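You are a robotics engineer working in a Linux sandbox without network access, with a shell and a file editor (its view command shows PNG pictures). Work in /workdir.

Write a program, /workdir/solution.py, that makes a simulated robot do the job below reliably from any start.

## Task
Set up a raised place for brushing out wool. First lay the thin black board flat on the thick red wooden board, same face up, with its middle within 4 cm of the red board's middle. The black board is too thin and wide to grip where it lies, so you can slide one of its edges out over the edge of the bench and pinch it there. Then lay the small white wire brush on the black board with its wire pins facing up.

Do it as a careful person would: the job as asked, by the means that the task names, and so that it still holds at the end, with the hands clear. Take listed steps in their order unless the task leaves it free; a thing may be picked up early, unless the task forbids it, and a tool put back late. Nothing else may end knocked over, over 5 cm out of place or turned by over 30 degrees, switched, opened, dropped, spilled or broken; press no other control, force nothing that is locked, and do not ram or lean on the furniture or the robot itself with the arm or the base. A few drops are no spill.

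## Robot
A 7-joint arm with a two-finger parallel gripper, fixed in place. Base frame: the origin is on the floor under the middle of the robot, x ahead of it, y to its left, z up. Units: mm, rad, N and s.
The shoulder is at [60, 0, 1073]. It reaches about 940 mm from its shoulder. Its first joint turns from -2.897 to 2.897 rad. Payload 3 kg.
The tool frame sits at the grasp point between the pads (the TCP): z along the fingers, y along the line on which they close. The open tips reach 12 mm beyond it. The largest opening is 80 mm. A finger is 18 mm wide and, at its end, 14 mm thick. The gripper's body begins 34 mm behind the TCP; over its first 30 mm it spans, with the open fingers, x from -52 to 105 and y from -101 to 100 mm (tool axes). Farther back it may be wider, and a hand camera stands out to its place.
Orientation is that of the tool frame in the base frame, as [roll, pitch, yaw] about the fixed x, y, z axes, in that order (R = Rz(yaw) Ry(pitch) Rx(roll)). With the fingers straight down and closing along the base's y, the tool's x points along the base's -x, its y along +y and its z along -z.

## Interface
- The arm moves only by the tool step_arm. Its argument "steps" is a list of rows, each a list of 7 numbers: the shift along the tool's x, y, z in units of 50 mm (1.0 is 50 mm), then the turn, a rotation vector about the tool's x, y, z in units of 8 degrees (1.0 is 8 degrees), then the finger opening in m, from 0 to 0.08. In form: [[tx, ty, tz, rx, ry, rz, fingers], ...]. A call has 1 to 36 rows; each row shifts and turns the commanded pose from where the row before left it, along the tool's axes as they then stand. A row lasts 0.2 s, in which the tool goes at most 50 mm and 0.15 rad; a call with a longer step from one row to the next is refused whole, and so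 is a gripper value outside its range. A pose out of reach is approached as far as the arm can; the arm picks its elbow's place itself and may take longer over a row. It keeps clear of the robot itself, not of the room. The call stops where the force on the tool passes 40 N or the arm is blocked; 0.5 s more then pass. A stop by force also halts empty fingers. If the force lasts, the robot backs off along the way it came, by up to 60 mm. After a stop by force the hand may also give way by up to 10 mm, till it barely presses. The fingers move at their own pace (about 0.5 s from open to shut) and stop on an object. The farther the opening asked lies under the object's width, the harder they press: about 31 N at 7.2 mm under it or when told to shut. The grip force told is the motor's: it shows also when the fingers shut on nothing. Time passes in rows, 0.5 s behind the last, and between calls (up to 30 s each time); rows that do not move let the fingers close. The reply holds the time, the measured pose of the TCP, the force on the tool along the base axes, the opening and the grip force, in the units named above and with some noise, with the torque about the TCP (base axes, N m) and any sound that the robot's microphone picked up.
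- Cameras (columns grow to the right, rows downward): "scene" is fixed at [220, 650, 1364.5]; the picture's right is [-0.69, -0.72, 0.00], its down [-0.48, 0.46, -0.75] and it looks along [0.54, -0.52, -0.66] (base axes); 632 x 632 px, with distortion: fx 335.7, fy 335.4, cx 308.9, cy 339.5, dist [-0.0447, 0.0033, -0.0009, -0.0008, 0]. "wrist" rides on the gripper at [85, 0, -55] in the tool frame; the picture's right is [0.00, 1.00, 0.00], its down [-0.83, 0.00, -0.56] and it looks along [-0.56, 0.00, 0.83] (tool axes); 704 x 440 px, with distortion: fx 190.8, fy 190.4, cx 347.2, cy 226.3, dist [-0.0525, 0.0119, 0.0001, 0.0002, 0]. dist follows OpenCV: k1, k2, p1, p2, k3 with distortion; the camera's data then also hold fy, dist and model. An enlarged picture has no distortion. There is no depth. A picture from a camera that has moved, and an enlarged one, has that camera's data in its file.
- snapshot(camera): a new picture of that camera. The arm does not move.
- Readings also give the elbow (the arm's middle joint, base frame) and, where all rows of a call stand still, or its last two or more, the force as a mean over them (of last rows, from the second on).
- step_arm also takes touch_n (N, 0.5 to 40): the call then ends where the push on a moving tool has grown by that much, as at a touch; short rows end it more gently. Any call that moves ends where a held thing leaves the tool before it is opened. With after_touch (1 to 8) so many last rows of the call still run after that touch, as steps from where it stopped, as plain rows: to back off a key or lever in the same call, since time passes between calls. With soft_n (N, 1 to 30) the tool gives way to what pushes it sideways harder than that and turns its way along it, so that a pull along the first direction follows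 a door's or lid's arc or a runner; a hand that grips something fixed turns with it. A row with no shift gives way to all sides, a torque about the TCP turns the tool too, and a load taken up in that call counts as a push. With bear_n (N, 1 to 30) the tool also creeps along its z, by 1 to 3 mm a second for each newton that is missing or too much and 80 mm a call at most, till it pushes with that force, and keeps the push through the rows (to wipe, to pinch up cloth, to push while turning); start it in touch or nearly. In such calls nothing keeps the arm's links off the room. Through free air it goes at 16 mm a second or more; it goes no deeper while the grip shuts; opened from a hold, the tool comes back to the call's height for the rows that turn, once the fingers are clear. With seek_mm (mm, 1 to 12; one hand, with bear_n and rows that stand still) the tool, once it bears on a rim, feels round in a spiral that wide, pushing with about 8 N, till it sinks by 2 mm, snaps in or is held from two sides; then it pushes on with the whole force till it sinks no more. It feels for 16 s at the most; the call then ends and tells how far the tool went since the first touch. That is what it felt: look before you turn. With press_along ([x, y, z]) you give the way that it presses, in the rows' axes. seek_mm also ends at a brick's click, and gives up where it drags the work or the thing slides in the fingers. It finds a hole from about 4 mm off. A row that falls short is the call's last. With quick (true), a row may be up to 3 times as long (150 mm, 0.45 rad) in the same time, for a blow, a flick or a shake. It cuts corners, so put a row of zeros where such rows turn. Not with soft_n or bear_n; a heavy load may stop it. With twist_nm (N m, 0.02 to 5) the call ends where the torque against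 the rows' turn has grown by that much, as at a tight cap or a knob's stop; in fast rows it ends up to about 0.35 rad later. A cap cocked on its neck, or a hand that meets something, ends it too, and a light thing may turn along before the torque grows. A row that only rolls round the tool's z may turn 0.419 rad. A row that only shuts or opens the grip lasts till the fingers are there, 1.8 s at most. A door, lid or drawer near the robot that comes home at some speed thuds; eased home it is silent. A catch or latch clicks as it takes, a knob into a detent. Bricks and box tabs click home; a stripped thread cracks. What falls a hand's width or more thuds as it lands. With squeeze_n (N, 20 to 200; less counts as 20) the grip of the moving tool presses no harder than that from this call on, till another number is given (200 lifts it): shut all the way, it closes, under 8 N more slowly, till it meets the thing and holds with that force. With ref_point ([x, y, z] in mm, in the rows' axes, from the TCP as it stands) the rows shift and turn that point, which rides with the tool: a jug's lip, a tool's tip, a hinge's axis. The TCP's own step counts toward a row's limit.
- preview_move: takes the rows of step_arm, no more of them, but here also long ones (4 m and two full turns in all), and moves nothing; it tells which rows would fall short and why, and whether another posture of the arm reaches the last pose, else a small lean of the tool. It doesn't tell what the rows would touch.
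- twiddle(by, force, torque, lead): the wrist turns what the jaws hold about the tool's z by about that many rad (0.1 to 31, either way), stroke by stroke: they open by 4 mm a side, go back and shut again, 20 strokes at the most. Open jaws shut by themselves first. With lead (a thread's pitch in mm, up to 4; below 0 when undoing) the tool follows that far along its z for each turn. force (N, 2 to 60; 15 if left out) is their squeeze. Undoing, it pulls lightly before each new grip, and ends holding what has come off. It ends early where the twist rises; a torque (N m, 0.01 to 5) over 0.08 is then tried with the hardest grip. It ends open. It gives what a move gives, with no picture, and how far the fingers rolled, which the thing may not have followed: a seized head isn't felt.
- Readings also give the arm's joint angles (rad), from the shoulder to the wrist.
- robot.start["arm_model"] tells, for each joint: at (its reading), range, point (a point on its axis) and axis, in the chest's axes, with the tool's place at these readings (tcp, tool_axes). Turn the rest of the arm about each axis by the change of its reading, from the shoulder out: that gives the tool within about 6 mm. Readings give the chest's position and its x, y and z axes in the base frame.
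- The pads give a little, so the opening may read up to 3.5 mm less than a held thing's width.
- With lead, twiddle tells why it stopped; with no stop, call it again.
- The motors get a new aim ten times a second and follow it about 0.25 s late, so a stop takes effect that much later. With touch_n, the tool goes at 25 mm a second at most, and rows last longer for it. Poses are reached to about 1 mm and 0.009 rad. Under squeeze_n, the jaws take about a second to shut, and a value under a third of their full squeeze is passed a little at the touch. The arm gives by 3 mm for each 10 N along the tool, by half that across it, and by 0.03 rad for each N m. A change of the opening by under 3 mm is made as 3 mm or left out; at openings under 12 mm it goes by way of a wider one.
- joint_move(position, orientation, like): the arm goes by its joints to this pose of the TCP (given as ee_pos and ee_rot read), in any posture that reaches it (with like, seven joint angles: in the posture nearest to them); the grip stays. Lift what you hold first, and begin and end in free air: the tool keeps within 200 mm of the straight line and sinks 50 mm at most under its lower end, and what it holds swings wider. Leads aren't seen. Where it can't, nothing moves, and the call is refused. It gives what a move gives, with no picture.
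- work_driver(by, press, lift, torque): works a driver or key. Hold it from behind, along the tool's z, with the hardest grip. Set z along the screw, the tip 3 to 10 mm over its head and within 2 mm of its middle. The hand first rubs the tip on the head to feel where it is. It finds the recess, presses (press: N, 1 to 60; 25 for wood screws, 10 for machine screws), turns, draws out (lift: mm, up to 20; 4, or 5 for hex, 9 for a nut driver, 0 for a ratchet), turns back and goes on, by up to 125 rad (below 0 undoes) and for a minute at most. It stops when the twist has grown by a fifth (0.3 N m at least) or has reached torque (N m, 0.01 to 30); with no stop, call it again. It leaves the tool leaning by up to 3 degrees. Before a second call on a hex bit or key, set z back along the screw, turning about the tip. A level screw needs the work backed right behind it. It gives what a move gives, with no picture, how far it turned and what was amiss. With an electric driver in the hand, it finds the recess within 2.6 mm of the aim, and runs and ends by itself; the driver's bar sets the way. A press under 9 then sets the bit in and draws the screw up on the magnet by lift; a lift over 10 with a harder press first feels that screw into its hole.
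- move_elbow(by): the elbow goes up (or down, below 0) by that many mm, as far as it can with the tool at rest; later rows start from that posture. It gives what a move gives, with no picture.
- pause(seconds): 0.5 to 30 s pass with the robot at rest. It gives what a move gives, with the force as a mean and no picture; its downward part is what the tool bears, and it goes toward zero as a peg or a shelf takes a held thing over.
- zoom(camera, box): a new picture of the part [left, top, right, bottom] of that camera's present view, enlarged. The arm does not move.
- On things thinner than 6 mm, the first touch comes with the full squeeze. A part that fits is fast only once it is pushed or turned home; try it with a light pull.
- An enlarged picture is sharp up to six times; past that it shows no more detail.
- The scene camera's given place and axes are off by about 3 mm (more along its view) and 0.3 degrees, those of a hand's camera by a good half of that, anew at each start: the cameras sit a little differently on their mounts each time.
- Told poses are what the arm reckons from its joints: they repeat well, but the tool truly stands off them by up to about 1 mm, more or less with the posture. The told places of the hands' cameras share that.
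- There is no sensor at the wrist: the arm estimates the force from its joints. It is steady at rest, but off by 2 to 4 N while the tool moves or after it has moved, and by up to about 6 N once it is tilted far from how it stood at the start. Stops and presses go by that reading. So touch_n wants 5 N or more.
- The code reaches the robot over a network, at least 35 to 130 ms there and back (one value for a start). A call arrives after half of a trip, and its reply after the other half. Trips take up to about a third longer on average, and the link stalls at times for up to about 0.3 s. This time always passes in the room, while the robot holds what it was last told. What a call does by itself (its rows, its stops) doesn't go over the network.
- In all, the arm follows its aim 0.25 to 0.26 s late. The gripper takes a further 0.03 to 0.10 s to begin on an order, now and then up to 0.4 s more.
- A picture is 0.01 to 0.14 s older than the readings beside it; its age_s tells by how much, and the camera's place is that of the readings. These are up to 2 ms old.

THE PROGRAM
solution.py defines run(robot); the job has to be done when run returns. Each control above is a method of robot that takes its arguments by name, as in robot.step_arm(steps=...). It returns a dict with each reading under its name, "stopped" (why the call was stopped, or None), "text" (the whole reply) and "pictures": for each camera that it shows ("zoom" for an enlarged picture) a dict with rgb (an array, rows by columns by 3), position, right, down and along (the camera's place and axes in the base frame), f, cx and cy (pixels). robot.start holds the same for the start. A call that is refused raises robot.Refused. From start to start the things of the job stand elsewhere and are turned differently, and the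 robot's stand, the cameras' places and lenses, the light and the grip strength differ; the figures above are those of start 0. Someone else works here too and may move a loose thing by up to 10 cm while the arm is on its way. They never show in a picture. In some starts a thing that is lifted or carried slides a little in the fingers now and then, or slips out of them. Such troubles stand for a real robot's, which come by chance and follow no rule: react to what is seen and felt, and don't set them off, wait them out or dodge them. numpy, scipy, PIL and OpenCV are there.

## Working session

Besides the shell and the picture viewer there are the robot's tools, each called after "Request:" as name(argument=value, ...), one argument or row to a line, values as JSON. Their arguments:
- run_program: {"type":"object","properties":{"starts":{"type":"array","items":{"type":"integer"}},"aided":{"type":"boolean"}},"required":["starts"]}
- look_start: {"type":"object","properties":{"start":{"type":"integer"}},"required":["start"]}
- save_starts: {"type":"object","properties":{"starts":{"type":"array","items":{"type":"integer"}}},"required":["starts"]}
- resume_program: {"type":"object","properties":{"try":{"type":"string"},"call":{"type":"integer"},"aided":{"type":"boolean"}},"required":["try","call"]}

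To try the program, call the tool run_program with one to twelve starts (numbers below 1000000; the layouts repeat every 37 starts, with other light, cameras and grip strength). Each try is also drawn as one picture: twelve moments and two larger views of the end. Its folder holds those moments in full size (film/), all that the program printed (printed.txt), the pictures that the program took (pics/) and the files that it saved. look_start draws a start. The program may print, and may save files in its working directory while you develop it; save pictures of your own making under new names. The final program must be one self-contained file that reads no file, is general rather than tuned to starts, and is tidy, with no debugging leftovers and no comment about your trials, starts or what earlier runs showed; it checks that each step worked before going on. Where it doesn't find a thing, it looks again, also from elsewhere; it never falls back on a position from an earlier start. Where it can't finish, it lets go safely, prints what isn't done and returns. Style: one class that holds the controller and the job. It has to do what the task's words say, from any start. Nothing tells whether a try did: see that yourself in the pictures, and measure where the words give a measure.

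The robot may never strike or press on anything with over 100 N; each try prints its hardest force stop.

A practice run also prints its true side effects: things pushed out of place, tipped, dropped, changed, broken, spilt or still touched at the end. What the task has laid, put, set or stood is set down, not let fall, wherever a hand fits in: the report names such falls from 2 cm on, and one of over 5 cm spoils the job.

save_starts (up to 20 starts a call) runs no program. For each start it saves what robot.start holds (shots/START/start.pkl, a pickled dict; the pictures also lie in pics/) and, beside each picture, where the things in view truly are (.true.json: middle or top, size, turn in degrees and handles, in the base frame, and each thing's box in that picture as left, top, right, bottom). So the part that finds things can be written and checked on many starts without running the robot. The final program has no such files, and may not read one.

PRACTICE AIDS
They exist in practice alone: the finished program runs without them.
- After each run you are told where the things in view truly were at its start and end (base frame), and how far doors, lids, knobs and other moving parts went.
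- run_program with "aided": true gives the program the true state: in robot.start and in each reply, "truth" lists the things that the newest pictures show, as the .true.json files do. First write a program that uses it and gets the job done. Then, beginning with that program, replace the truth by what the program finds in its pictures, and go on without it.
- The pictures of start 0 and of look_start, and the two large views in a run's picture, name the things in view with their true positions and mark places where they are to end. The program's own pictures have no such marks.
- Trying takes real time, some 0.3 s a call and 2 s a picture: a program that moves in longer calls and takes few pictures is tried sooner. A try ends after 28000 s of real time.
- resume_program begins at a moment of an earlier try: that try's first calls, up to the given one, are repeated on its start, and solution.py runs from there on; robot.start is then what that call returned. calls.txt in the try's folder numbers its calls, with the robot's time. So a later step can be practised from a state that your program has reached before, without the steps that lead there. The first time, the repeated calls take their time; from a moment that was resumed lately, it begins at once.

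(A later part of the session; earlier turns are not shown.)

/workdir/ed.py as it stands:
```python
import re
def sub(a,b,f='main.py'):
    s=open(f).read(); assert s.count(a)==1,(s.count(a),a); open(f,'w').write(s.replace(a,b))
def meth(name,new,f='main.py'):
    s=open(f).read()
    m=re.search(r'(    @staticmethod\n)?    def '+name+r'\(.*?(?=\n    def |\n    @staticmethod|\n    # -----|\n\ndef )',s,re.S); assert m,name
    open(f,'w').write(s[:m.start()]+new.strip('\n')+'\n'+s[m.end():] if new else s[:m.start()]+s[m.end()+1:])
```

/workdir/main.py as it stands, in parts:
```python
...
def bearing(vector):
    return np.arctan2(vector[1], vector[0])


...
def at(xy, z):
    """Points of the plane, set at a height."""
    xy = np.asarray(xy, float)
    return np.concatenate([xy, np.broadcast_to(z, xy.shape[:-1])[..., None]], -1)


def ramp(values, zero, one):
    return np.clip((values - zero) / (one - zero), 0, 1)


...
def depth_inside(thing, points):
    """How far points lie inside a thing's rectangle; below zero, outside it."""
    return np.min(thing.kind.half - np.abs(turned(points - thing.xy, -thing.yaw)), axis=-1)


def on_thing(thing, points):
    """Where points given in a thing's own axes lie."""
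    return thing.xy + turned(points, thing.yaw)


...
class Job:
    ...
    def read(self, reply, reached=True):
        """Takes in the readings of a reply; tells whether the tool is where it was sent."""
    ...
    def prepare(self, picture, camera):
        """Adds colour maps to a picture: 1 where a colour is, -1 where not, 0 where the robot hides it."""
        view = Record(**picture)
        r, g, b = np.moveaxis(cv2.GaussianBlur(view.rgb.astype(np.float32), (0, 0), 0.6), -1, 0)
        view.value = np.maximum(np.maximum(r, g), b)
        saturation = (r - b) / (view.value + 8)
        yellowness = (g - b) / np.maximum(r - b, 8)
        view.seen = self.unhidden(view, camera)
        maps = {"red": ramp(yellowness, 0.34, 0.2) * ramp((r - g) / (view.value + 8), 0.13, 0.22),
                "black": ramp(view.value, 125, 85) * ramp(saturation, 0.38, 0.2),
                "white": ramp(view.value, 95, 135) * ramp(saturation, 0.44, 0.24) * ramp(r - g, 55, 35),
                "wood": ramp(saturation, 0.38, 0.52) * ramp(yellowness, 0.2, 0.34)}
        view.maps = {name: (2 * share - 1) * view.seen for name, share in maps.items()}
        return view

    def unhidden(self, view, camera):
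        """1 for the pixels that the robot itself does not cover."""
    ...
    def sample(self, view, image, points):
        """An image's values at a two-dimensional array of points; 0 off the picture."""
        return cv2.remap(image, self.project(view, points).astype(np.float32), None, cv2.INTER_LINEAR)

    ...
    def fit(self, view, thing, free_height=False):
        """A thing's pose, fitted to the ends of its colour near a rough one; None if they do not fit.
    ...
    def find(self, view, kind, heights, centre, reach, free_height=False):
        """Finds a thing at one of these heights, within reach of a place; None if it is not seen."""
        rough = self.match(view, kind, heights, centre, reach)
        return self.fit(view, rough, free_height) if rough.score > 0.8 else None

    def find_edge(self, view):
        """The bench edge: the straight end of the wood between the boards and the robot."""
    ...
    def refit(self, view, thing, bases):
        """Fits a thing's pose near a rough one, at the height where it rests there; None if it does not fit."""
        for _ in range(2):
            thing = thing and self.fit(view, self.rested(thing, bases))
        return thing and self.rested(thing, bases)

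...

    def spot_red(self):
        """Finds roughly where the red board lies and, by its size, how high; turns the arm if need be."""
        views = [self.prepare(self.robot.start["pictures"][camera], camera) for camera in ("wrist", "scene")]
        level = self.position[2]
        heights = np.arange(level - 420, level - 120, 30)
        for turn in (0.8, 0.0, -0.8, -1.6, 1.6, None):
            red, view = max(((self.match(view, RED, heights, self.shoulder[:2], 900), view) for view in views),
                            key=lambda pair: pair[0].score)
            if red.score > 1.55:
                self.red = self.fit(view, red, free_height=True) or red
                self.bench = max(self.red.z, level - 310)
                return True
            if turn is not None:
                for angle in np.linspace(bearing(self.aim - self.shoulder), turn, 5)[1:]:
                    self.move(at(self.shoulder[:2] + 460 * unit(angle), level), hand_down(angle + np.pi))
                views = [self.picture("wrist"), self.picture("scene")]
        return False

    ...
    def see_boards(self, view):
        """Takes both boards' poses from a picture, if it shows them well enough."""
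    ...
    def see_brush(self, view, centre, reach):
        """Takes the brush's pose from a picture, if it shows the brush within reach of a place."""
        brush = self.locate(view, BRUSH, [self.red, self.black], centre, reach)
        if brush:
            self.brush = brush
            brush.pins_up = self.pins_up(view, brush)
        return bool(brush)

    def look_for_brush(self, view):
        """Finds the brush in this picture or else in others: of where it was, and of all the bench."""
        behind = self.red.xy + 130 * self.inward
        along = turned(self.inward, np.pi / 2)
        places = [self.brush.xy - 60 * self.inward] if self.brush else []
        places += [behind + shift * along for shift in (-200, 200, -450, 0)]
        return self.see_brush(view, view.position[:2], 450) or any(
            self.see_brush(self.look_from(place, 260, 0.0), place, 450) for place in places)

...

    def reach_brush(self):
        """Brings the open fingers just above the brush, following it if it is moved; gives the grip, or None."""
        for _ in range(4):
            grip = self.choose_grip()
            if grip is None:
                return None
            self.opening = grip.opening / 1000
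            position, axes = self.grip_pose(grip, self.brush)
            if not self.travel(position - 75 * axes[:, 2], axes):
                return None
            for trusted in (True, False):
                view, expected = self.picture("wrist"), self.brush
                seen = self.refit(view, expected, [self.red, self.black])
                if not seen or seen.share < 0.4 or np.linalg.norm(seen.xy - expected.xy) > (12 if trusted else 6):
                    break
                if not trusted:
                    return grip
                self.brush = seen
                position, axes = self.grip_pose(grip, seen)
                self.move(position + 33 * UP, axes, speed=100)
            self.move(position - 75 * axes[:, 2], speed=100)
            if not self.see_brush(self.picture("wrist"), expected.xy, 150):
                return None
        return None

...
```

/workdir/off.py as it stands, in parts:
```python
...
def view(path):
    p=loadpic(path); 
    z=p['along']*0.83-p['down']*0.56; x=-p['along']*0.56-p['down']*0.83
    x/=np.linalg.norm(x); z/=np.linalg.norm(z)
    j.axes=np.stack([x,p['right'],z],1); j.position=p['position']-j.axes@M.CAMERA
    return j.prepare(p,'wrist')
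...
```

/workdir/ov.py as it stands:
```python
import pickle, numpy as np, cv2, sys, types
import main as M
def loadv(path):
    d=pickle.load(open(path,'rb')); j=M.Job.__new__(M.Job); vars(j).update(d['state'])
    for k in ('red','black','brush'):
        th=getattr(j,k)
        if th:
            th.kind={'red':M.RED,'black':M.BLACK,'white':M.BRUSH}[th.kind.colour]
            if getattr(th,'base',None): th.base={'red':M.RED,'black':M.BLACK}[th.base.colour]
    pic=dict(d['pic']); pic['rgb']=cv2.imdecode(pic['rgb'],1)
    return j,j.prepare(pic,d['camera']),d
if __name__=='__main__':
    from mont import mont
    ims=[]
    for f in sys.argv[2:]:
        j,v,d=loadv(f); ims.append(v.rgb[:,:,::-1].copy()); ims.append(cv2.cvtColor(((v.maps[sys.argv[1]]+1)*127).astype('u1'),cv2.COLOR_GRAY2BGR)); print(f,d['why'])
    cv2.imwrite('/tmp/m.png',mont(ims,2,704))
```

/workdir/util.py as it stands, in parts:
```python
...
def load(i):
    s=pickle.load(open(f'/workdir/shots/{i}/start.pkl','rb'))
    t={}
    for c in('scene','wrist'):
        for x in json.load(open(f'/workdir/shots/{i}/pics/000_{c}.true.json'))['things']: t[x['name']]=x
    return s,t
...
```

View /tmp/m.png

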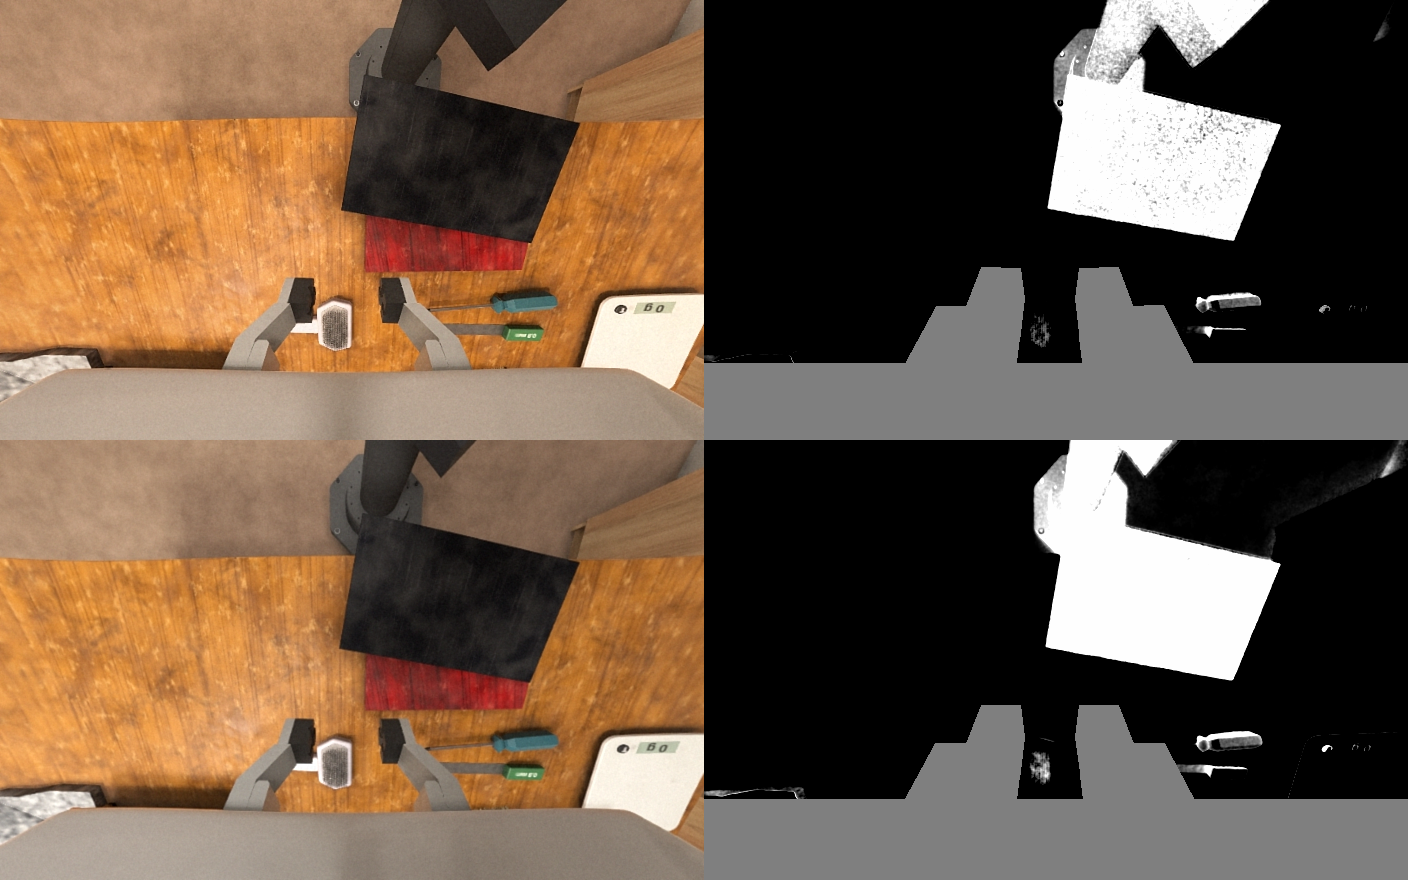

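```bash
cd /workdir && cat > cs.py <<'E'
import glob, numpy as np, cv2
import main as M
from ov import loadv
def tt(d,name,kind):
    t=d['truth'].get(name)
    if not t: return None
    return M.Record(kind=kind,xy=np.array(t['centre'][:2]),yaw=np.radians(t['yaw']-(0 if name=='black' else 90)),z=t['centre'][2]-(12.5 if name=='wire' else kind.thick/2),slope=np.zeros(2),tilt=t['tilt'])
if __name__=='__main__':
  for run in sorted(glob.glob('runs/01[01]_*')):
    S={k:[] for k in ('black','red','white','wood')}
    for f in sorted(glob.glob(run+'/view*.pkl'))[2:]:
        j,v,d=loadv(f); im=cv2.GaussianBlur(v.rgb.astype('f4'),(0,0),.6)
        b,r,w=tt(d,'black',M.BLACK),tt(d,'red',M.RED),tt(d,'wire',M.BRUSH)
        def add(k,P,z):
            if not len(P): return
            P=M.at(P,z)[None]; ok=j.sample(v,v.seen,P)[0]>.99; S[k].append(j.sample(v,im,P)[0][ok])
        g=lambda hx,hy: np.stack(np.meshgrid(np.arange(-hx,hx,4.),np.arange(-hy,hy,4.)),-1).reshape(-1,2)
        far=lambda P: np.linalg.norm(P-w.xy,axis=1)>115 if w else np.ones(len(P),bool)
        if d['why'] in('look_at_boards','shove','survey'):
            P=M.on_thing(b,g(135,72)); add('black',P[far(P)],b.z+6)
            P=M.on_thing(r,g(118,88)); add('red',P[(M.depth_inside(b,P)<-15)&far(P)],818)
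        if w and not w.tilt and d['why']!='shove': add('white',M.on_thing(w,g(40,5)+[25,0]),w.z+9)
        P=M.on_thing(r,g(450,90)+[250,0]); add('wood',P[(M.depth_inside(b,P)<-25)&(M.depth_inside(r,P)<-25)&far(P)],800)
    o=run[9:].ljust(8)
    for k in S:
        p=np.concatenate(S[k]); V=p.max(1); c=p[:,0]-p[:,2]
        o+=f" |{k} V{np.percentile(V,[1,50,99]).round().astype(int).tolist()} c{np.percentile(c,[1,50,99]).round().astype(int).tolist()}".replace(', ',',')
    print(o)
E
python3 cs.py
```

```text
start0   |black V[18,50,79] c[-1,3,7] |red V[98,151,234] c[54,107,156] |white V[218,255,255] c[-1,0,32] |wood V[82,235,255] c[48,153,181]
start11  |black V[20,51,77] c[-1,3,7] |red V[98,146,230] c[52,107,155] |white V[239,254,255] c[-1,5,27] |wood V[134,230,255] c[97,148,175]
start27  |black V[14,40,60] c[3,7,12] |red V[81,125,186] c[55,96,139] |white V[104,238,255] c[7,17,45] |wood V[107,190,226] c[85,136,166]
start3   |black V[11,40,62] c[-1,2,5] |red V[72,117,204] c[45,83,129] |white V[229,251,255] c[-6,-3,22] |wood V[46,195,231] c[4,128,155]
start4   |black V[16,45,68] c[3,8,13] |red V[87,140,225] c[63,103,153] |white V[227,255,255] c[-1,0,44] |wood V[103,217,254] c[73,151,182]
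start6   |black V[19,45,68] c[3,7,11] |red V[96,141,205] c[61,107,148] |white V[229,255,255] c[0,3,46] |wood V[125,217,254] c[96,148,180]
start38  |black V[18,45,67] c[-2,1,5] |red V[90,138,211] c[46,98,143] |white V[233,254,255] c[-1,1,25] |wood V[138,216,248] c[94,140,168]
start39  |black V[11,38,58] c[1,5,9] |red V[66,104,187] c[47,77,126] |white V[151,243,255] c[7,23,37] |wood V[91,184,217] c[71,128,156]
start42  |black V[18,51,78] c[3,9,15] |red V[96,149,229] c[67,110,162] |white V[230,254,255] c[-1,9,49] |wood V[125,226,254] c[97,156,182]
start44  |black V[10,35,55] c[0,3,6] |red V[64,107,176] c[40,77,118] |white V[140,217,235] c[-2,3,24] |wood V[96,179,208] c[73,121,147]
start45  |black V[11,41,59] c[-5,-2,1] |red V[65,104,186] c[29,72,116] |white V[169,243,255] c[-19,-1,9] |wood V[100,189,229] c[72,121,151]
start46  |black V[10,38,56] c[-4,-1,2] |red V[64,102,181] c[34,71,114] |white V[149,248,255] c[-1,3,11] |wood V[88,172,209] c[64,111,135]
start47  |black V[12,46,68] c[-4,-1,2] |red V[70,121,224] c[35,80,139] |white V[147,249,255] c[-9,-6,11] |wood V[95,203,236] c[68,132,157]
start49  |black V[12,36,56] c[-4,0,2] |red V[64,106,187] c[38,73,120] |white V[155,247,255] c[-12,-2,12] |wood V[56,185,224] c[4,120,149]
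start50  |black V[13,43,67] c[1,5,10] |red V[80,129,209] c[53,96,143] |white V[147,252,255] c[-1,11,38] |wood V[113,203,252] c[85,142,175]
start51  |black V[18,50,76] c[1,6,11] |red V[89,139,247] c[60,102,159] |white V[203,254,255] c[-1,10,39] |wood V[141,230,255] c[104,154,183]
start52  |black V[14,42,64] c[-2,2,5] |red V[74,118,197] c[42,84,129] |white V[179,241,255] c[-7,-3,22] |wood V[108,211,244] c[81,136,165]
start53  |black V[15,44,69] c[-1,3,7] |red V[87,137,205] c[51,98,144] |white V[239,254,255] c[-2,0,35] |wood V[124,211,253] c[92,139,174]
```

```bash
cd /workdir && nproc && cat > ev.py <<'E'
import glob, sys, pickle, numpy as np, cv2
import main as M
from ov import loadv
from cs import tt
from multiprocessing import Pool
cv2.setNumThreads(1)
PERT={'none':(1,0,0,0),'dark':(.7,0,0,4),'bright':(1.25,0,0,0),'warm':(1,.08,.8,4),'cold':(1,-.08,.8,4),'darkwarm':(.75,.08,1.,6),'brightcold':(1.2,-.08,1.,6)}
def one(a):
    f,pn=a; j,v,d=loadv(f); g,c,b,n=PERT[pn]
    if d['why']=='spot_red': return []
    if pn!='none':
        im=v.rgb.astype('f4')*np.float32([g*(1+c),g,g*(1-c)])
        if b: im=cv2.GaussianBlur(im,(0,0),b)
        im+=np.random.default_rng(1).normal(0,n,im.shape).astype('f4') if n else 0
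        pic=dict(d['pic']); pic['rgb']=im.clip(0,255).astype('u1'); v=j.prepare(pic,d['camera'])
    B,R,W=tt(d,'black',M.BLACK),tt(d,'red',M.RED),tt(d,'wire',M.BRUSH); out=[]
    def rec(tag,th,t): out.append((pn,tag,f,np.linalg.norm(th.xy-t.xy) if th else np.nan,th.share if th else np.nan,abs(th.z-t.z) if th else np.nan,th.fringe if th else np.nan))
    why=d['why']
    if why=='survey':
        red=j.find(v,M.RED,j.bench+np.arange(-120,121,30),j.red.xy,250,free_height=True); rec('s-red',red,R)
        if red:
            j.red=red; j.bench=red.z; j.black=j.find(v,M.BLACK,[j.bench],red.xy,700); rec('s-black',j.black,B)
            if j.black:
                ok=j.find_edge(v); out.append((pn,'edge',f,abs(R.xy@j.inward-129.5-j.edge) if ok else np.nan,1,abs(np.degrees(M.bearing(j.inward))-45) if ok else np.nan,0))
    elif why=='look_at_boards':
        ok=j.see_boards(v); rec('red',ok and j.red,R); rec('black',ok and j.black,B)
        if ok and j.black.base:
            ok=j.see_brush(v,v.position[:2],450)
            if ok or W and W.z>815: rec('brush-b',ok and j.brush,W)
            if ok and not j.brush.pins_up: out.append((pn,'PINS',f,np.nan,0,0,0))
    elif why=='shove': rec('shove',j.fit(v,j.black),j.black)
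    elif why in('look_for_brush','reach_brush'):
        if why=='reach_brush' and np.linalg.norm(j.brush.xy-W.xy)<15:
            rec('hover-'+('hi' if v.position[2]>925 else 'lo'),j.refit(v,j.brush,[j.red,j.black]),W)
        elif why=='look_for_brush' or v.position[2]>925:
            ok=j.see_brush(v,v.position[:2] if why=='look_for_brush' else j.brush.xy,450 if why=='look_for_brush' else 150); rec('brush',ok and j.brush,W)
            if ok and not j.brush.pins_up: out.append((pn,'PINS',f,np.nan,0,0,0))
    return out
if __name__=='__main__':
    files=sorted(glob.glob(sys.argv[1]+'/view*.pkl')); perts=sys.argv[2].split(',') if len(sys.argv)>2 and sys.argv[2]!='all' else list(PERT)
    with Pool() as p: res=sum(p.map(one,[(f,pn) for pn in perts for f in files],8),[])
    pickle.dump(res,open('/tmp/ev.pkl','wb'))
    for tag in sorted({r[1] for r in res}):
        o=tag.ljust(9)
        for pn in perts:
            a=np.array([r[3:] for r in res if r[:2]==(pn,tag)],float)
            if not len(a): continue
            ok=~np.isnan(a[:,0])
            o+=f"|{pn[:7]} {(~ok).sum()}/{len(a)}"+(f" e{a[ok,0].max():.0f} s{a[ok,1].min():.2f} z{a[ok,2].max():.0f} "+(f"f{np.median(a[ok,3]):.1f}" if pn=='none' else '') if ok.any() else '')
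        print(o)
E
time python3 ev.py 'runs/01[01]_*'
```

```text
2
black    |none 0/100 e6 s0.56 z5 f2.2|dark 0/100 e6 s0.54 z5 |bright 0/100 e6 s0.53 z5 |warm 43/100 e6 s0.49 z5 |cold 0/100 e6 s0.61 z5 |darkwar 43/100 e6 s0.45 z5 |brightc 0/100 e6 s0.60 z5 
brush    |none 0/27 e6 s0.69 z2 f-0.2|dark 1/27 e7 s0.47 z2 |bright 0/27 e6 s0.84 z2 |warm 1/27 e6 s0.52 z2 |cold 0/27 e6 s0.70 z2 |darkwar 1/27 e6 s0.54 z2 |brightc 0/27 e6 s0.73 z2 
brush-b  |none 0/21 e5 s0.70 z4 f-0.1|dark 1/21 e5 s0.46 z4 |bright 0/21 e5 s0.81 z4 |warm 0/14 e5 s0.72 z4 |cold 0/21 e5 s0.69 z4 |darkwar 0/14 e5 s0.58 z4 |brightc 0/21 e5 s0.63 z3 
edge     |none 0/23 e5 s1.00 z0 f0.0|dark 0/23 e5 s1.00 z0 |bright 0/23 e5 s1.00 z0 |warm 9/20 e3 s1.00 z0 |cold 0/23 e5 s1.00 z0 |darkwar 11/23 e4 s1.00 z0 |brightc 0/23 e5 s1.00 z0 
hover-hi |none 0/28 e3 s0.76 z3 f0.0|dark 0/28 e5 s0.48 z3 |bright 0/28 e3 s0.88 z3 |warm 0/28 e4 s0.44 z3 |cold 0/28 e3 s0.73 z3 |darkwar 0/28 e4 s0.43 z3 |brightc 0/28 e3 s0.81 z3 
hover-lo |none 0/25 e4 s0.60 z3 f0.3|dark 0/25 e8 s0.35 z3 |bright 0/25 e4 s0.72 z3 |warm 0/25 e5 s0.36 z3 |cold 0/25 e4 s0.61 z3 |darkwar 0/25 e8 s0.34 z3 |brightc 0/25 e4 s0.68 z3 
red      |none 0/100 e5 s0.88 z5 f0.5|dark 0/100 e19 s0.84 z5 |bright 0/100 e5 s0.85 z5 |warm 43/100 e20 s0.85 z5 |cold 0/100 e8 s0.87 z5 |darkwar 43/100 e20 s0.73 z5 |brightc 0/100 e19 s0.83 z5 
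s-black  |none 0/23 e6 s0.76 z5 f2.7|dark 0/23 e7 s0.71 z5 |bright 0/23 e6 s0.71 z5 |warm 3/23 e5 s0.12 z5 |cold 0/23 e6 s0.81 z5 |darkwar 0/23 e9 s0.14 z5 |brightc 0/23 e7 s0.80 z5 
s-red    |none 0/23 e5 s0.99 z5 f0.5|dark 0/23 e6 s0.98 z5 |bright 0/23 e5 s0.95 z5 |warm 0/23 e6 s0.96 z5 |cold 0/23 e6 s0.93 z5 |darkwar 0/23 e6 s0.93 z5 |brightc 0/23 e6 s0.94 z5 
shove    |none 0/39 e6 s0.55 z0 f3.2|dark 2/39 e6 s0.53 z0 |bright 0/39 e6 s0.57 z0 |warm 1/39 e7 s0.22 z0 |cold 0/39 e5 s0.55 z0 |darkwar 0/39 e10 s0.23 z0 |brightc 0/39 e6 s0.55 z0 
real	3m42.634s
user	6m59.346s
sys	0m16.189s
```

```bash
cd /workdir && python3 - <<'E'
import glob, numpy as np, cv2, pickle
from util import load
def wood(im):
    p=im[::4,::4].reshape(-1,3).astype('f4'); r,g,b=p.T
    m=(r-b>0.45*r)&(r>70)&(g-b>0.3*(r-b))&(g-b<0.75*(r-b))
    return np.median(p[m],0), m.mean()
for run in sorted(glob.glob('runs/01[01]_*'))[::2]:
    W=[]
    for f in sorted(glob.glob(run+'/view*.pkl')):
        d=pickle.load(open(f,'rb')); w,s=wood(cv2.imdecode(d['pic']['rgb'],1)); W.append([w[0],w[1]/w[0]*100,w[2]/w[0]*100,s*100])
    W=np.array(W).round().astype(int); print(run[9:],'wrist0',W[0],'scene',W[1],'rest min',W[2:].min(0),'max',W[2:].max(0))
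for c in ('wrist','scene'):
    W=[]
    for i in range(37):
        w,s=wood(load(i)[0]['pictures'][c]['rgb']); W.append([w[0],w[1]/w[0]*100,w[2]/w[0]*100,s*100])
    print(c,np.percentile(W,[0,10,50,90,100],axis=0).round().T.tolist())
E
```

```text
start0 wrist0 [191  65  30  19] scene [146  70  37  24] rest min [161  66  30  31] max [238  71  39  67]
start27 wrist0 [180  62  28  29] scene [152  62  28  29] rest min [120  61  27  36] max [188  72  45  68]
start4 wrist0 [156  61  29  40] scene [101  72  45  20] rest min [116  62  25  40] max [212  74  47  73]
start38 wrist0 [147  65  31  27] scene [134  66  35  39] rest min [152  66  32  30] max [199  69  37  65]
start42 wrist0 [178  60  26  34] scene [118  67  39  15] rest min [124  62  28  40] max [231  71  45  72]
start45 wrist0 [148  66  31  26] scene [137  69  39  19] rest min [141  67  33  26] max [180  69  36  62]
start47 wrist0 [157  64  31  35] scene [173  65  34  20] rest min [158  66  32  26] max [200  68  35  64]
start50 wrist0 [173  62  27  32] scene [122  66  34  19] rest min [155  62  27  38] max [195  68  35  67]
start52 wrist0 [139  63  29  32] scene [147  63  31  14] rest min [142  65  31  30] max [201  67  36  64]
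wrist [[134.0, 149.0, 165.0, 181.0, 220.0], [60.0, 61.0, 63.0, 66.0, 69.0], [26.0, 28.0, 30.0, 32.0, 35.0], [17.0, 18.0, 26.0, 36.0, 40.0]]
scene [[101.0, 129.0, 153.0, 168.0, 195.0], [62.0, 64.0, 66.0, 70.0, 72.0], [28.0, 32.0, 34.0, 39.0, 45.0], [8.0, 13.0, 22.0, 29.0, 34.0]]
```

```bash
cd /workdir && python3 - <<'E'
import glob, numpy as np, cv2, pickle
from util import load
def wood(im):
    p=cv2.GaussianBlur(im,(0,0),1.5)[::4,::4].reshape(-1,3).astype('f4'); r,g,b=p.T
    m=(r-b>0.3*r)&(r>70)&(r<250)&(g-b>0.3*(r-b))&(g-b<0.75*(r-b))
    q=b[m]/r[m]; k=q<np.percentile(q,40)
    return np.median(q[k])*100, np.median((g[m]/r[m])[k])*100, np.median(r[m][k])
for run in sorted(glob.glob('runs/01[01]_*')):
    W=[]
    for f in sorted(glob.glob(run+'/view*.pkl')):
        d=pickle.load(open(f,'rb')); im=cv2.imdecode(d['pic']['rgb'],1); W.append(wood(im))
        if len(W)==1: body=im[400:430,150:550].reshape(-1,3).mean(0)
    W=np.array(W).round().astype(int); print(run[9:],'wrist0',W[0],'scene',W[1],'rest min',W[2:].min(0),'max',W[2:].max(0),'body',(body/body[0]*100).round(),body[0].round())
E
```

```text
start0 wrist0 [ 34  68 171] scene [ 34  68 142] rest min [ 27  64 153] max [ 36  67 221] body [100.  94.  86.] 170.0
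start11 wrist0 [ 29  61 171] scene [ 32  64 189] rest min [ 28  61 170] max [ 34  64 214] body [100.  85.  77.] 157.0
start27 wrist0 [ 27  63 187] scene [ 26  61 151] rest min [ 24  60 143] max [ 31  63 192] body [100.  89.  75.] 144.0
start3 wrist0 [ 29  64 157] scene [ 31  64 138] rest min [ 26  64 151] max [ 36  68 186] body [100.  93.  83.] 134.0
start4 wrist0 [ 25  61 167] scene [ 29  63 142] rest min [ 22  60 161] max [ 33  65 209] body [100.  88.  73.] 140.0
start6 wrist0 [ 27  62 174] scene [ 31  65 126] rest min [ 25  61 155] max [ 32  64 206] body [100.  85.  72.] 143.0
start38 wrist0 [ 29  65 150] scene [ 28  63 134] rest min [ 28  65 157] max [ 37  68 192] body [100.  93.  82.] 130.0
start39 wrist0 [ 25  60 142] scene [ 29  64 165] rest min [ 24  60 135] max [ 32  64 170] body [100.  87.  75.] 126.0
start42 wrist0 [ 25  60 182] scene [ 33  65 139] rest min [ 25  59 170] max [ 32  62 223] body [100.  84.  72.] 153.0
start44 wrist0 [ 26  60 136] scene [ 32  62 147] rest min [ 26  60 124] max [ 35  64 158] body [100.  85.  76.] 116.0
start45 wrist0 [ 29  66 147] scene [ 34  64 140] rest min [ 29  65 133] max [ 37  69 181] body [100.  97.  91.] 132.0
start46 wrist0 [ 33  66 163] scene [ 31  64 130] rest min [ 29  64 132] max [ 36  66 162] body [100.  95.  90.] 147.0
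start47 wrist0 [ 28  63 154] scene [ 33  66 178] rest min [ 29  64 154] max [ 36  67 196] body [100.  89.  81.] 131.0
start49 wrist0 [ 29  63 144] scene [ 34  64 121] rest min [ 27  63 140] max [ 36  66 181] body [100.  91.  86.] 134.0
start50 wrist0 [ 27  63 179] scene [ 27  62 153] rest min [ 25  61 160] max [ 32  64 191] body [100.  86.  73.] 148.0
start51 wrist0 [ 27  60 169] scene [ 37  67 153] rest min [ 26  60 161] max [ 33  63 205] body [100.  87.  77.] 140.0
start52 wrist0 [ 27  62 136] scene [ 31  64 163] rest min [ 28  63 136] max [ 37  67 188] body [100.  89.  79.] 127.0
start53 wrist0 [ 36  67 146] scene [ 28  61 141] rest min [ 27  62 154] max [ 37  66 203] body [100.  92.  83.] 132.0
```

```bash
cd /workdir && python3 - <<'E'
from ed import *
s=open('main.py').read()
a=s.index('        saturation = (r - b)'); b=s.index('        view.maps = {name')
s=s[:a]+'''        saturation = (r - b) / (view.value + 8)
        yellowness = (g - b) / np.maximum(r - b, 8)
        yellow = ramp(yellowness, 0.2, 0.34)
        wood_saturation = max(0.5, np.percentile(saturation * yellow, 85))
        view.seen = self.unhidden(view, camera)
        maps = {"red": (1 - yellow) * ramp((r - g) / (view.value + 8), 0.17, 0.26) * ramp(r - g, 8, 18),
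                "black": ramp(view.value, 120, 85) * ramp((r - b) / (view.value + 45), 0.34, 0.22),
                "white": ramp(view.value, 85, 125) * ramp(saturation, 0.46, 0.28) * ramp(r - g, 55, 35),
                "wood": yellow * ramp(saturation / wood_saturation, 0.64, 0.82)}
'''+s[b:]
open('main.py','w').write(s)
E
mkdir -p sel && for s in 011_start42 010_start4 010_start27 011_start45 011_start46 011_start44 010_start0 011_start51 011_start53; do ln -sfn ../runs/$s sel/$s; done; time python3 ev.py 'sel/*'
```

```text
black    |none 0/50 e6 s0.79 z5 f1.4|dark 0/50 e6 s0.59 z5 |bright 0/50 e6 s0.81 z5 |warm 0/50 e6 s0.62 z5 |cold 0/50 e6 s0.65 z5 |darkwar 0/50 e6 s0.66 z5 |brightc 0/50 e6 s0.75 z5 
brush    |none 0/14 e6 s0.72 z1 f-0.3|dark 0/14 e7 s0.47 z1 |bright 0/14 e6 s0.88 z1 |warm 1/14 e6 s0.75 z1 |cold 0/14 e6 s0.68 z1 |darkwar 1/14 e6 s0.63 z1 |brightc 0/14 e6 s0.55 z1 
brush-b  |none 0/12 e5 s0.74 z4 f-0.3|dark 0/12 e5 s0.56 z4 |bright 0/12 e5 s0.74 z4 |warm 0/12 e5 s0.80 z4 |cold 0/12 e5 s0.57 z3 |darkwar 0/12 e5 s0.63 z4 |brightc 0/11 e5 s0.59 z3 
edge     |none 0/11 e4 s1.00 z0 f0.0|dark 0/11 e4 s1.00 z0 |bright 0/11 e4 s1.00 z0 |warm 0/11 e5 s1.00 z0 |cold 0/11 e4 s1.00 z0 |darkwar 0/11 e5 s1.00 z0 |brightc 0/11 e4 s1.00 z0 
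hover-hi |none 0/15 e3 s0.79 z3 f0.1|dark 0/15 e4 s0.54 z3 |bright 0/15 e3 s0.92 z3 |warm 0/15 e3 s0.66 z3 |cold 0/15 e3 s0.78 z3 |darkwar 0/15 e3 s0.62 z3 |brightc 0/15 e3 s0.84 z3 
hover-lo |none 0/13 e3 s0.66 z3 f0.6|dark 0/13 e8 s0.38 z3 |bright 0/13 e3 s0.73 z3 |warm 0/13 e3 s0.54 z3 |cold 0/13 e3 s0.63 z3 |darkwar 0/13 e8 s0.50 z3 |brightc 0/13 e3 s0.69 z3 
red      |none 0/50 e5 s0.88 z5 f0.4|dark 0/50 e5 s0.91 z5 |bright 0/50 e5 s0.84 z5 |warm 0/50 e5 s0.86 z5 |cold 0/50 e5 s0.84 z5 |darkwar 0/50 e5 s0.84 z5 |brightc 0/50 e5 s0.80 z5 
s-black  |none 0/11 e6 s0.99 z5 f2.0|dark 0/11 e6 s1.00 z5 |bright 0/11 e6 s0.96 z5 |warm 0/11 e7 s0.80 z5 |cold 0/11 e6 s1.00 z5 |darkwar 0/11 e7 s0.78 z5 |brightc 0/11 e6 s0.98 z5 
s-red    |none 0/11 e5 s0.99 z5 f0.5|dark 0/11 e6 s0.98 z5 |bright 0/11 e5 s0.96 z5 |warm 0/11 e6 s0.96 z5 |cold 0/11 e6 s0.91 z5 |darkwar 0/11 e6 s0.93 z5 |brightc 0/11 e6 s0.91 z5 
shove    |none 0/19 e6 s0.57 z0 f2.5|dark 0/19 e7 s0.63 z0 |bright 0/19 e6 s0.55 z0 |warm 0/19 e7 s0.37 z0 |cold 0/19 e6 s0.61 z0 |darkwar 0/19 e7 s0.53 z0 |brightc 0/19 e6 s0.57 z0 
real	1m44.860s
user	3m19.263s
sys	0m7.965s
```

```bash
cd /workdir && wc -l main.py dbg.py && sed -n 1,330p main.py
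```

```text
  887 main.py
   73 dbg.py
  960 total
"""Lay the thin black board on the red board, then the wire brush on the black board.

Lengths are in mm and angles in rad, in the base frame. A thing's pose is the place of its
middle (xy), its heading (yaw) and the height of its underside (z).
"""
from itertools import product
from types import SimpleNamespace as Record

import cv2
import numpy as np
from scipy.spatial.transform import Rotation

UP = np.array([0.0, 0.0, 1.0])

# The things: their outline (anticlockwise), centre of weight and thickness, their colour, the colour
# of what may lie on them, and by how many pixels their patch of colour falls short of the outline.
CORNERS = np.array([[1, 1], [-1, 1], [-1, -1], [1, -1]], float)
BLACK = Record(half=np.array([150, 87.5]), outline=CORNERS * [150, 87.5], weight=(0, 0), thick=6,
               colour="black", cover=None, fringe=2.0)
RED = Record(half=np.array([130, 100.0]), outline=CORNERS * [130, 100], weight=(0, 0), thick=18,
             colour="red", cover="black", fringe=0.5)
BRUSH_SIDE = np.array([[85, 7], [74, 12.5], [-24, 15.5], [-24, 37], [-54, 54], [-85, 45]])
BRUSH = Record(outline=np.concatenate([BRUSH_SIDE, BRUSH_SIDE[::-1] * [1, -1]]), weight=(-29, 0), thick=12,
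               colour="white", cover=None, fringe=0.0)
PIN_FIELD = np.array([[-31, 33], [-54, 46], [-83, 38], [-83, -38], [-54, -46], [-31, -33]], float)
HEAD_MIDDLE, HEAD_WIDTH = -54.5, 60.5
HANDLE_GRIPS = ((-4, 30.0), (20, 28.8), (45, 27.3))   # places along the handle, and its width there

# The hand, in tool axes.
TIP, FINGER_HALF_WIDTH, FINGER_THICK = 12.0, 9.0, 14.0
CAMERA = np.array([85.0, 0.0, -55.0])
HAND_CORNERS = np.array([[x, y, z] for x, half_y, z in (
    (9, 20, 12), (-9, 20, 12), (22, 100, -34), (-22, 100, -34), (32, 100, -48), (-32, 100, -48),
    (-52, 20, -44), (-52, 20, -80), (85, 15, -36), (105, 15, -50)) for y in (-half_y, half_y)], float)

# The arm: modified Denavit-Hartenberg rows (a, d, alpha) and how the readings map to their angles.
LINKS = [(0, 0, 0), (0, 0, -np.pi / 2), (0, 316, np.pi / 2), (82.5, 0, np.pi / 2),
         (-82.5, 384, -np.pi / 2), (0, 0, np.pi / 2), (88, 0, np.pi / 2)]
FLANGE = (0, 207, 0, 0.75 * np.pi)
JOINT_SIGN = np.array([1, 1, 1, -1, 1, -1, 1])
JOINT_ZERO = np.array([0, 0, 0, 0, 0, np.pi, np.pi / 4])
# Rows of balls that cover the arm: link, first and last centre, radius, count.
HULL = [(1, (0, 0, -60), (0, 0, 60), 62, 3), (2, (0, 0, -220), (0, 0, -70), 62, 3),
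        (3, (0, 0, -60), (0, 0, 60), 62, 3), (4, (0, 0, -310), (0, 0, -210), 60, 3),
        (4, (0, 80, -200), (0, 80, -60), 30, 4), (4, (0, 60, 0), (0, 60, 0), 55, 1),
        (5, (0, 0, -30), (0, 0, 10), 52, 2), (6, (0, 0, -40), (0, 0, 80), 47, 4),
        (7, (0, -72, -68), (0, 72, -68), 34, 5), (7, (85, -15, -62), (85, 15, -62), 24, 2)]
BALL_LINK = np.array([link for link, _, _, _, count in HULL for _ in range(count)])
BALL_RADIUS = np.array([radius for _, _, _, radius, count in HULL for _ in range(count)])
BALL_CENTRE = np.concatenate([np.linspace(a, b, count) for _, a, b, _, count in HULL])
# The robot's own stand, from the shoulder: its top plate and its mast.
PLATE_CENTRE, PLATE_HALF = np.array([-60, 50, -353]), np.array([163, 177, 20])
MAST = np.array([-220, 173])

OVERHANG = 46.0      # how far the black board is drawn out over the bench edge
PINCH_DEPTH = 17.0   # how far inside the corner's two edges it is pinched
CLEARANCE = 15.0     # the gap under a carried thing, over the board that it goes onto
SKIM = 2.2           # the gap under the fingertips while they push or grip
CENTRED = 8.0        # the black board is nudged until it lies this near the red board's middle
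TOLERANCE = 40.0     # what the task allows there


def unit(angle):
    return np.array([np.cos(angle), np.sin(angle)])


def bearing(vector):
    return np.arctan2(vector[1], vector[0])


def turned(points, angle):
    """Points of the plane, turned about the origin."""
    return np.asarray(points, float) @ np.array([unit(angle), unit(angle + np.pi / 2)])


def wrap(angle, period=2 * np.pi):
    return (angle + period / 2) % period - period / 2


def at(xy, z):
    """Points of the plane, set at a height."""
    xy = np.asarray(xy, float)
    return np.concatenate([xy, np.broadcast_to(z, xy.shape[:-1])[..., None]], -1)


def ramp(values, zero, one):
    return np.clip((values - zero) / (one - zero), 0, 1)


def hand_down(heading, lean=0.0):
    """Fingers down, the camera on the side of the heading; the fingers lean toward that side."""
    side = at(unit(heading), 0)
    x, z = side * np.cos(lean) + UP * np.sin(lean), side * np.sin(lean) - UP * np.cos(lean)
    return np.stack([x, np.cross(z, x), z], 1)


def hand_level(heading, side):
    """Fingers level along the heading, one above the other; the camera left (1) or right (-1)."""
    y, z = UP * side, at(unit(heading), 0)
    return np.stack([np.cross(y, z), y, z], 1)


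def link_transform(a, d, alpha, angle):
    c, s, ca, sa = np.cos(angle), np.sin(angle), np.cos(alpha), np.sin(alpha)
    rows = [[c, -s, 0, a], [s * ca, c * ca, -sa, -d * sa], [s * sa, c * sa, ca, d * ca], [0, 0, 0, 1]]
    return np.stack([np.stack(np.broadcast_arrays(*row, c)[:4], -1) for row in rows], -2)


def depth_inside(thing, points):
    """How far points lie inside a thing's rectangle; below zero, outside it."""
    return np.min(thing.kind.half - np.abs(turned(points - thing.xy, -thing.yaw)), axis=-1)


def on_thing(thing, points):
    """Where points given in a thing's own axes lie."""
    return thing.xy + turned(points, thing.yaw)


def underside(thing, points):
    """The height of a thing's underside at points of the plane."""
    return thing.z + (points - thing.xy) @ thing.slope


def outline_points(kind, spacing):
    """Points along a thing's outline, clear of its corners, and the outward normals there."""
    points, normals = [], []
    for a, b in zip(kind.outline, np.roll(kind.outline, -1, 0)):
        length = np.linalg.norm(b - a)
        along = (b - a) / length
        for distance in np.linspace(4, length - 4, max(2, int(length / spacing))):
            points.append(a + along * distance)
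            normals.append([along[1], -along[0]])
    return np.array(points), np.array(normals)


class Job:
    """The controller of the arm, what finds things in its pictures, and the job itself."""

    def __init__(self, robot):
        self.robot = robot
        model = robot.start["arm_model"]
        self.low, self.high = np.array(model["range"]).T
        self.shoulder = np.array(robot.start["chest position"]) + model["point"][0]
        self.scene_camera = np.array(robot.start["pictures"]["scene"]["position"])
        self.opening = 0.08
        self.read(robot.start, reached=False)
        self.bench = None    # height of the bench top
        self.bench_felt = False
        self.inward = None   # direction across the bench edge, away from the robot
        self.edge = None     # where the edge lies along that direction
        self.red = self.black = self.brush = None

    # ------------------------------------------------------------------ moving

    def read(self, reply, reached=True):
        """Takes in the readings of a reply; tells whether the tool is where it was sent."""
        self.position = np.array(reply["ee_pos"])
        self.axes = Rotation.from_euler("xyz", reply["ee_rot"]).as_matrix()
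        self.joints = np.array(reply["joint angles"])
        self.gap = reply["finger_gap"]
        reached = (reached and not reply["stopped"] and np.linalg.norm(self.position - self.aim) < 4
                   and Rotation.from_matrix(self.axes.T @ self.aim_axes).magnitude() < 0.04)
        if not reached:
            self.aim, self.aim_axes = self.position, self.axes
        return reached

    def rows(self, position, axes, speed):
        """The rows of a straight, evenly turning move from the commanded pose."""
        shift = position - self.aim
        turn = Rotation.from_matrix(self.aim_axes.T @ axes).as_rotvec()
        count = int(max(np.linalg.norm(shift) / (0.2 * speed),
                        np.linalg.norm(turn) / min(0.14, speed / 1000))) + 1
        rows = []
        for done in np.arange(count) / count:
            now = self.aim_axes @ Rotation.from_rotvec(turn * done).as_matrix()
            rows.append([*(shift @ now / count / 50).tolist(),
                         *(np.degrees(turn) / count / 8).tolist(), self.opening])
        return rows

    def move(self, position, axes=None, speed=200, touch=None):
        """Moves in a straight line, with touch only until the push grows by that force."""
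        axes = self.aim_axes if axes is None else axes
        rows = self.rows(position, axes, speed)
        options = {} if touch is None else {"touch_n": touch}
        for first in range(0, len(rows), 36):
            reply = self.robot.step_arm(steps=rows[first:first + 36], **options)
            if reply["stopped"]:
                break
        self.aim, self.aim_axes = position, axes
        return self.read(reply)

    def swing(self, position, axes, like=None):
        """Goes by the joints to a pose in free air, in a roomy posture."""
        like = self.posture(position, axes)[0] if like is None else like
        if like is None:
            return False
        try:
            reply = self.robot.joint_move(position=position.tolist(), like=like.tolist(),
                                          orientation=Rotation.from_matrix(axes).as_euler("xyz").tolist())
        except self.robot.Refused:
            return False
        self.aim, self.aim_axes = position, axes
        return self.read(reply)

    def set_fingers(self, opening):
        """Opens or shuts the fingers to so many mm and waits for them."""
        self.opening = opening / 1000
        self.read(self.robot.step_arm(steps=[[0, 0, 0, 0, 0, 0, self.opening]] * 3))

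    def rise(self, height):
        """Brings the tool straight up to at least that height over the bench."""
        if self.aim[2] < self.bench + height - 5:
            self.move(at(self.aim[:2], self.bench + height))

    def travel(self, position, axes):
        """Takes the empty hand to a pose above the bench, turning it high up if it has to turn far."""
        if Rotation.from_matrix(self.aim_axes.T @ axes).magnitude() < 0.9:
            self.rise(min(position[2] - self.bench, 90))
            if self.move(position, axes):
                return True
        self.rise(170)
        above = self.within_reach(at(position[:2], max(position[2], self.bench + 170)), axes)
        return self.swing(above, axes) and (np.allclose(above, position) or self.move(position, axes))

    def lower_to(self, height, slack):
        """Lowers the tool gently to a height, or till it touches; tells whether it came within slack of it.

        The force reading is rough, so a touch higher up than that has to come twice.
        """
        target = at(self.aim[:2], height)
        self.move(target, speed=25, touch=6)
        if self.position[2] > height + slack:
            self.move(self.aim + 4 * UP)
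            self.move(target, speed=25, touch=6)
        return self.position[2] <= height + slack

    def holds(self, width):
        return abs(self.gap - width) < 3.5

    def bear(self, width, *moves):
        """Makes these moves while the fingers hold a thing of that width; tells whether they did to the end."""
        return all(self.holds(width) and self.move(*move) for move in moves) and self.holds(width)

    # -------------------------------------------------------------- kinematics

    def balls(self, joints):
        """The centres of the balls that cover the arm, for any number of postures."""
        angles = joints * JOINT_SIGN + JOINT_ZERO
        frames = [np.eye(4)]
        for number, link in enumerate(LINKS):
            frames.append(frames[-1] @ link_transform(*link, angles[..., number]))
        frames = np.stack(frames[1:] + [frames[-1] @ link_transform(*FLANGE)], -3)[..., BALL_LINK, :, :]
        return self.shoulder + frames[..., :3, 3] + np.einsum("...ij,...j->...i", frames[..., :3, :3], BALL_CENTRE)

    def postures(self, position, axes):
        """Postures that reach a pose, solved in closed form for a range of last-joint angles."""
        tool = np.eye(4)
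        tool[:3, :3], tool[:3, 3] = axes, position - self.shoulder
        q7 = np.linspace(self.low[6], self.high[6], 160) + JOINT_ZERO[6]
        wrist = tool @ np.linalg.inv(link_transform(*LINKS[6], q7) @ link_transform(*FLANGE))
        back = -np.einsum("nji,nj->ni", wrist[:, :3, :3], wrist[:, :3, 3])
        upper, offset, fore = LINKS[2][1], LINKS[3][0], LINKS[4][1]
        a, b = np.hypot(upper, offset), np.hypot(fore, offset)
        found = []
        with np.errstate(invalid="ignore"):
            q4 = (np.arctan2(upper, offset) + np.arctan2(fore, offset) - 2 * np.pi
                  + np.arccos((a * a + b * b - np.sum(back ** 2, 1)) / (2 * a * b)))
            elbow = link_transform(*LINKS[3], q4)
            forearm = elbow @ link_transform(*LINKS[4], 0.0)
            due = np.einsum("nji,nj->ni", forearm[:, :3, :3], -upper * UP - forearm[:, :3, 3])
            for bend, flip in product((1, -1), repeat=2):
                q6 = np.arctan2(back[:, 0], back[:, 1]) + bend * np.arccos(due[:, 2] / np.hypot(*back.T[:2]))
                sixth = link_transform(*LINKS[5], q6)
                q5 = bearing(due.T) - bearing(np.einsum("nij,nj->in", sixth[:, :3, :3], back))
                rest = (elbow @ link_transform(*LINKS[4], q5) @ sixth)[:, :3, :3]
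                third = wrist[:, :3, :3] @ rest.transpose(0, 2, 1)
                q1 = np.arctan2(flip * third[:, 1, 2], flip * third[:, 0, 2])
                q2 = flip * np.arccos(third[:, 2, 2])
                q3 = np.arctan2(flip * third[:, 2, 1], -flip * third[:, 2, 0])
                found.append((np.stack([q1, q2, q3, q4, q5, q6, q7], 1) - JOINT_ZERO) * JOINT_SIGN)
            middle = (self.low + self.high) / 2
            found = middle + wrap(np.concatenate(found) - middle)
        return found[np.all((found > self.low) & (found < self.high), 1)]

    def room(self, joints):
        """The room that postures leave, in mm: to what stands about, to the arm and to the joints' ends."""
        def outside(excess):
            return np.linalg.norm(np.maximum(excess, 0), axis=-1) + np.minimum(excess.max(-1), 0)

        balls = self.balls(joints)
        own = balls - self.shoulder
        plate = outside(np.abs(own - PLATE_CENTRE) - PLATE_HALF) - BALL_RADIUS
        mast = np.linalg.norm(own[..., :2] - MAST, axis=-1) - 30 - BALL_RADIUS
        trunk = np.linalg.norm(at(own[..., :2], np.maximum(own[..., 2], 0)), axis=-1) - 75 - BALL_RADIUS
        camera = np.linalg.norm(balls - self.scene_camera, axis=-1) - 30 - BALL_RADIUS
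        edge = -np.inf if self.edge is None else self.edge
        across = np.zeros(balls.shape[:-1]) if self.edge is None else balls[..., :2] @ self.inward
        bench = outside(np.stack([edge - across, balls[..., 2] - self.bench], -1)) - BALL_RADIUS
        ends = 250 * np.minimum(joints - self.low, self.high - joints)
        straight = 150 * (joints[..., 3:4] - 0.55)
        return np.concatenate([plate, mast, camera, trunk[..., BALL_LINK >= 4], bench[..., BALL_LINK < 7],
                               ends, straight], -1).min(-1)

    def posture(self, position, axes, near=None):
        """A roomy posture for a pose, near a given or else a relaxed one, and the room it leaves."""
        found = self.postures(position, axes)
        if near is None:
            near = np.array([bearing(position - self.shoulder), 0.4, 0, 2, 0, 1, -0.8])
        else:
            found = found[np.abs(found - near).max(1) < 1.3]
        if not len(found):
            return None, -np.inf
        room = self.room(found)
        best = np.argmax(np.minimum(room, 60) - 25 * np.linalg.norm(found - near, axis=1))
        return found[best], room[best]

    def within_reach(self, position, axes):
        """The nearest place on the line from the shoulder at which the arm holds these axes with ease."""
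        outward = at(unit(bearing(position - self.shoulder)), 0)
        sense = -1 if (position - self.shoulder) @ outward > 500 else 1
        for shift in range(0, 400, 20):
            if self.posture(position + sense * shift * outward, axes)[1] > 40:
                return position + sense * shift * outward
        return position

    # ------------------------------------------------------------------ seeing

    def picture(self, camera):
        return self.prepare(self.robot.snapshot(camera=camera)["pictures"][camera], camera)
```

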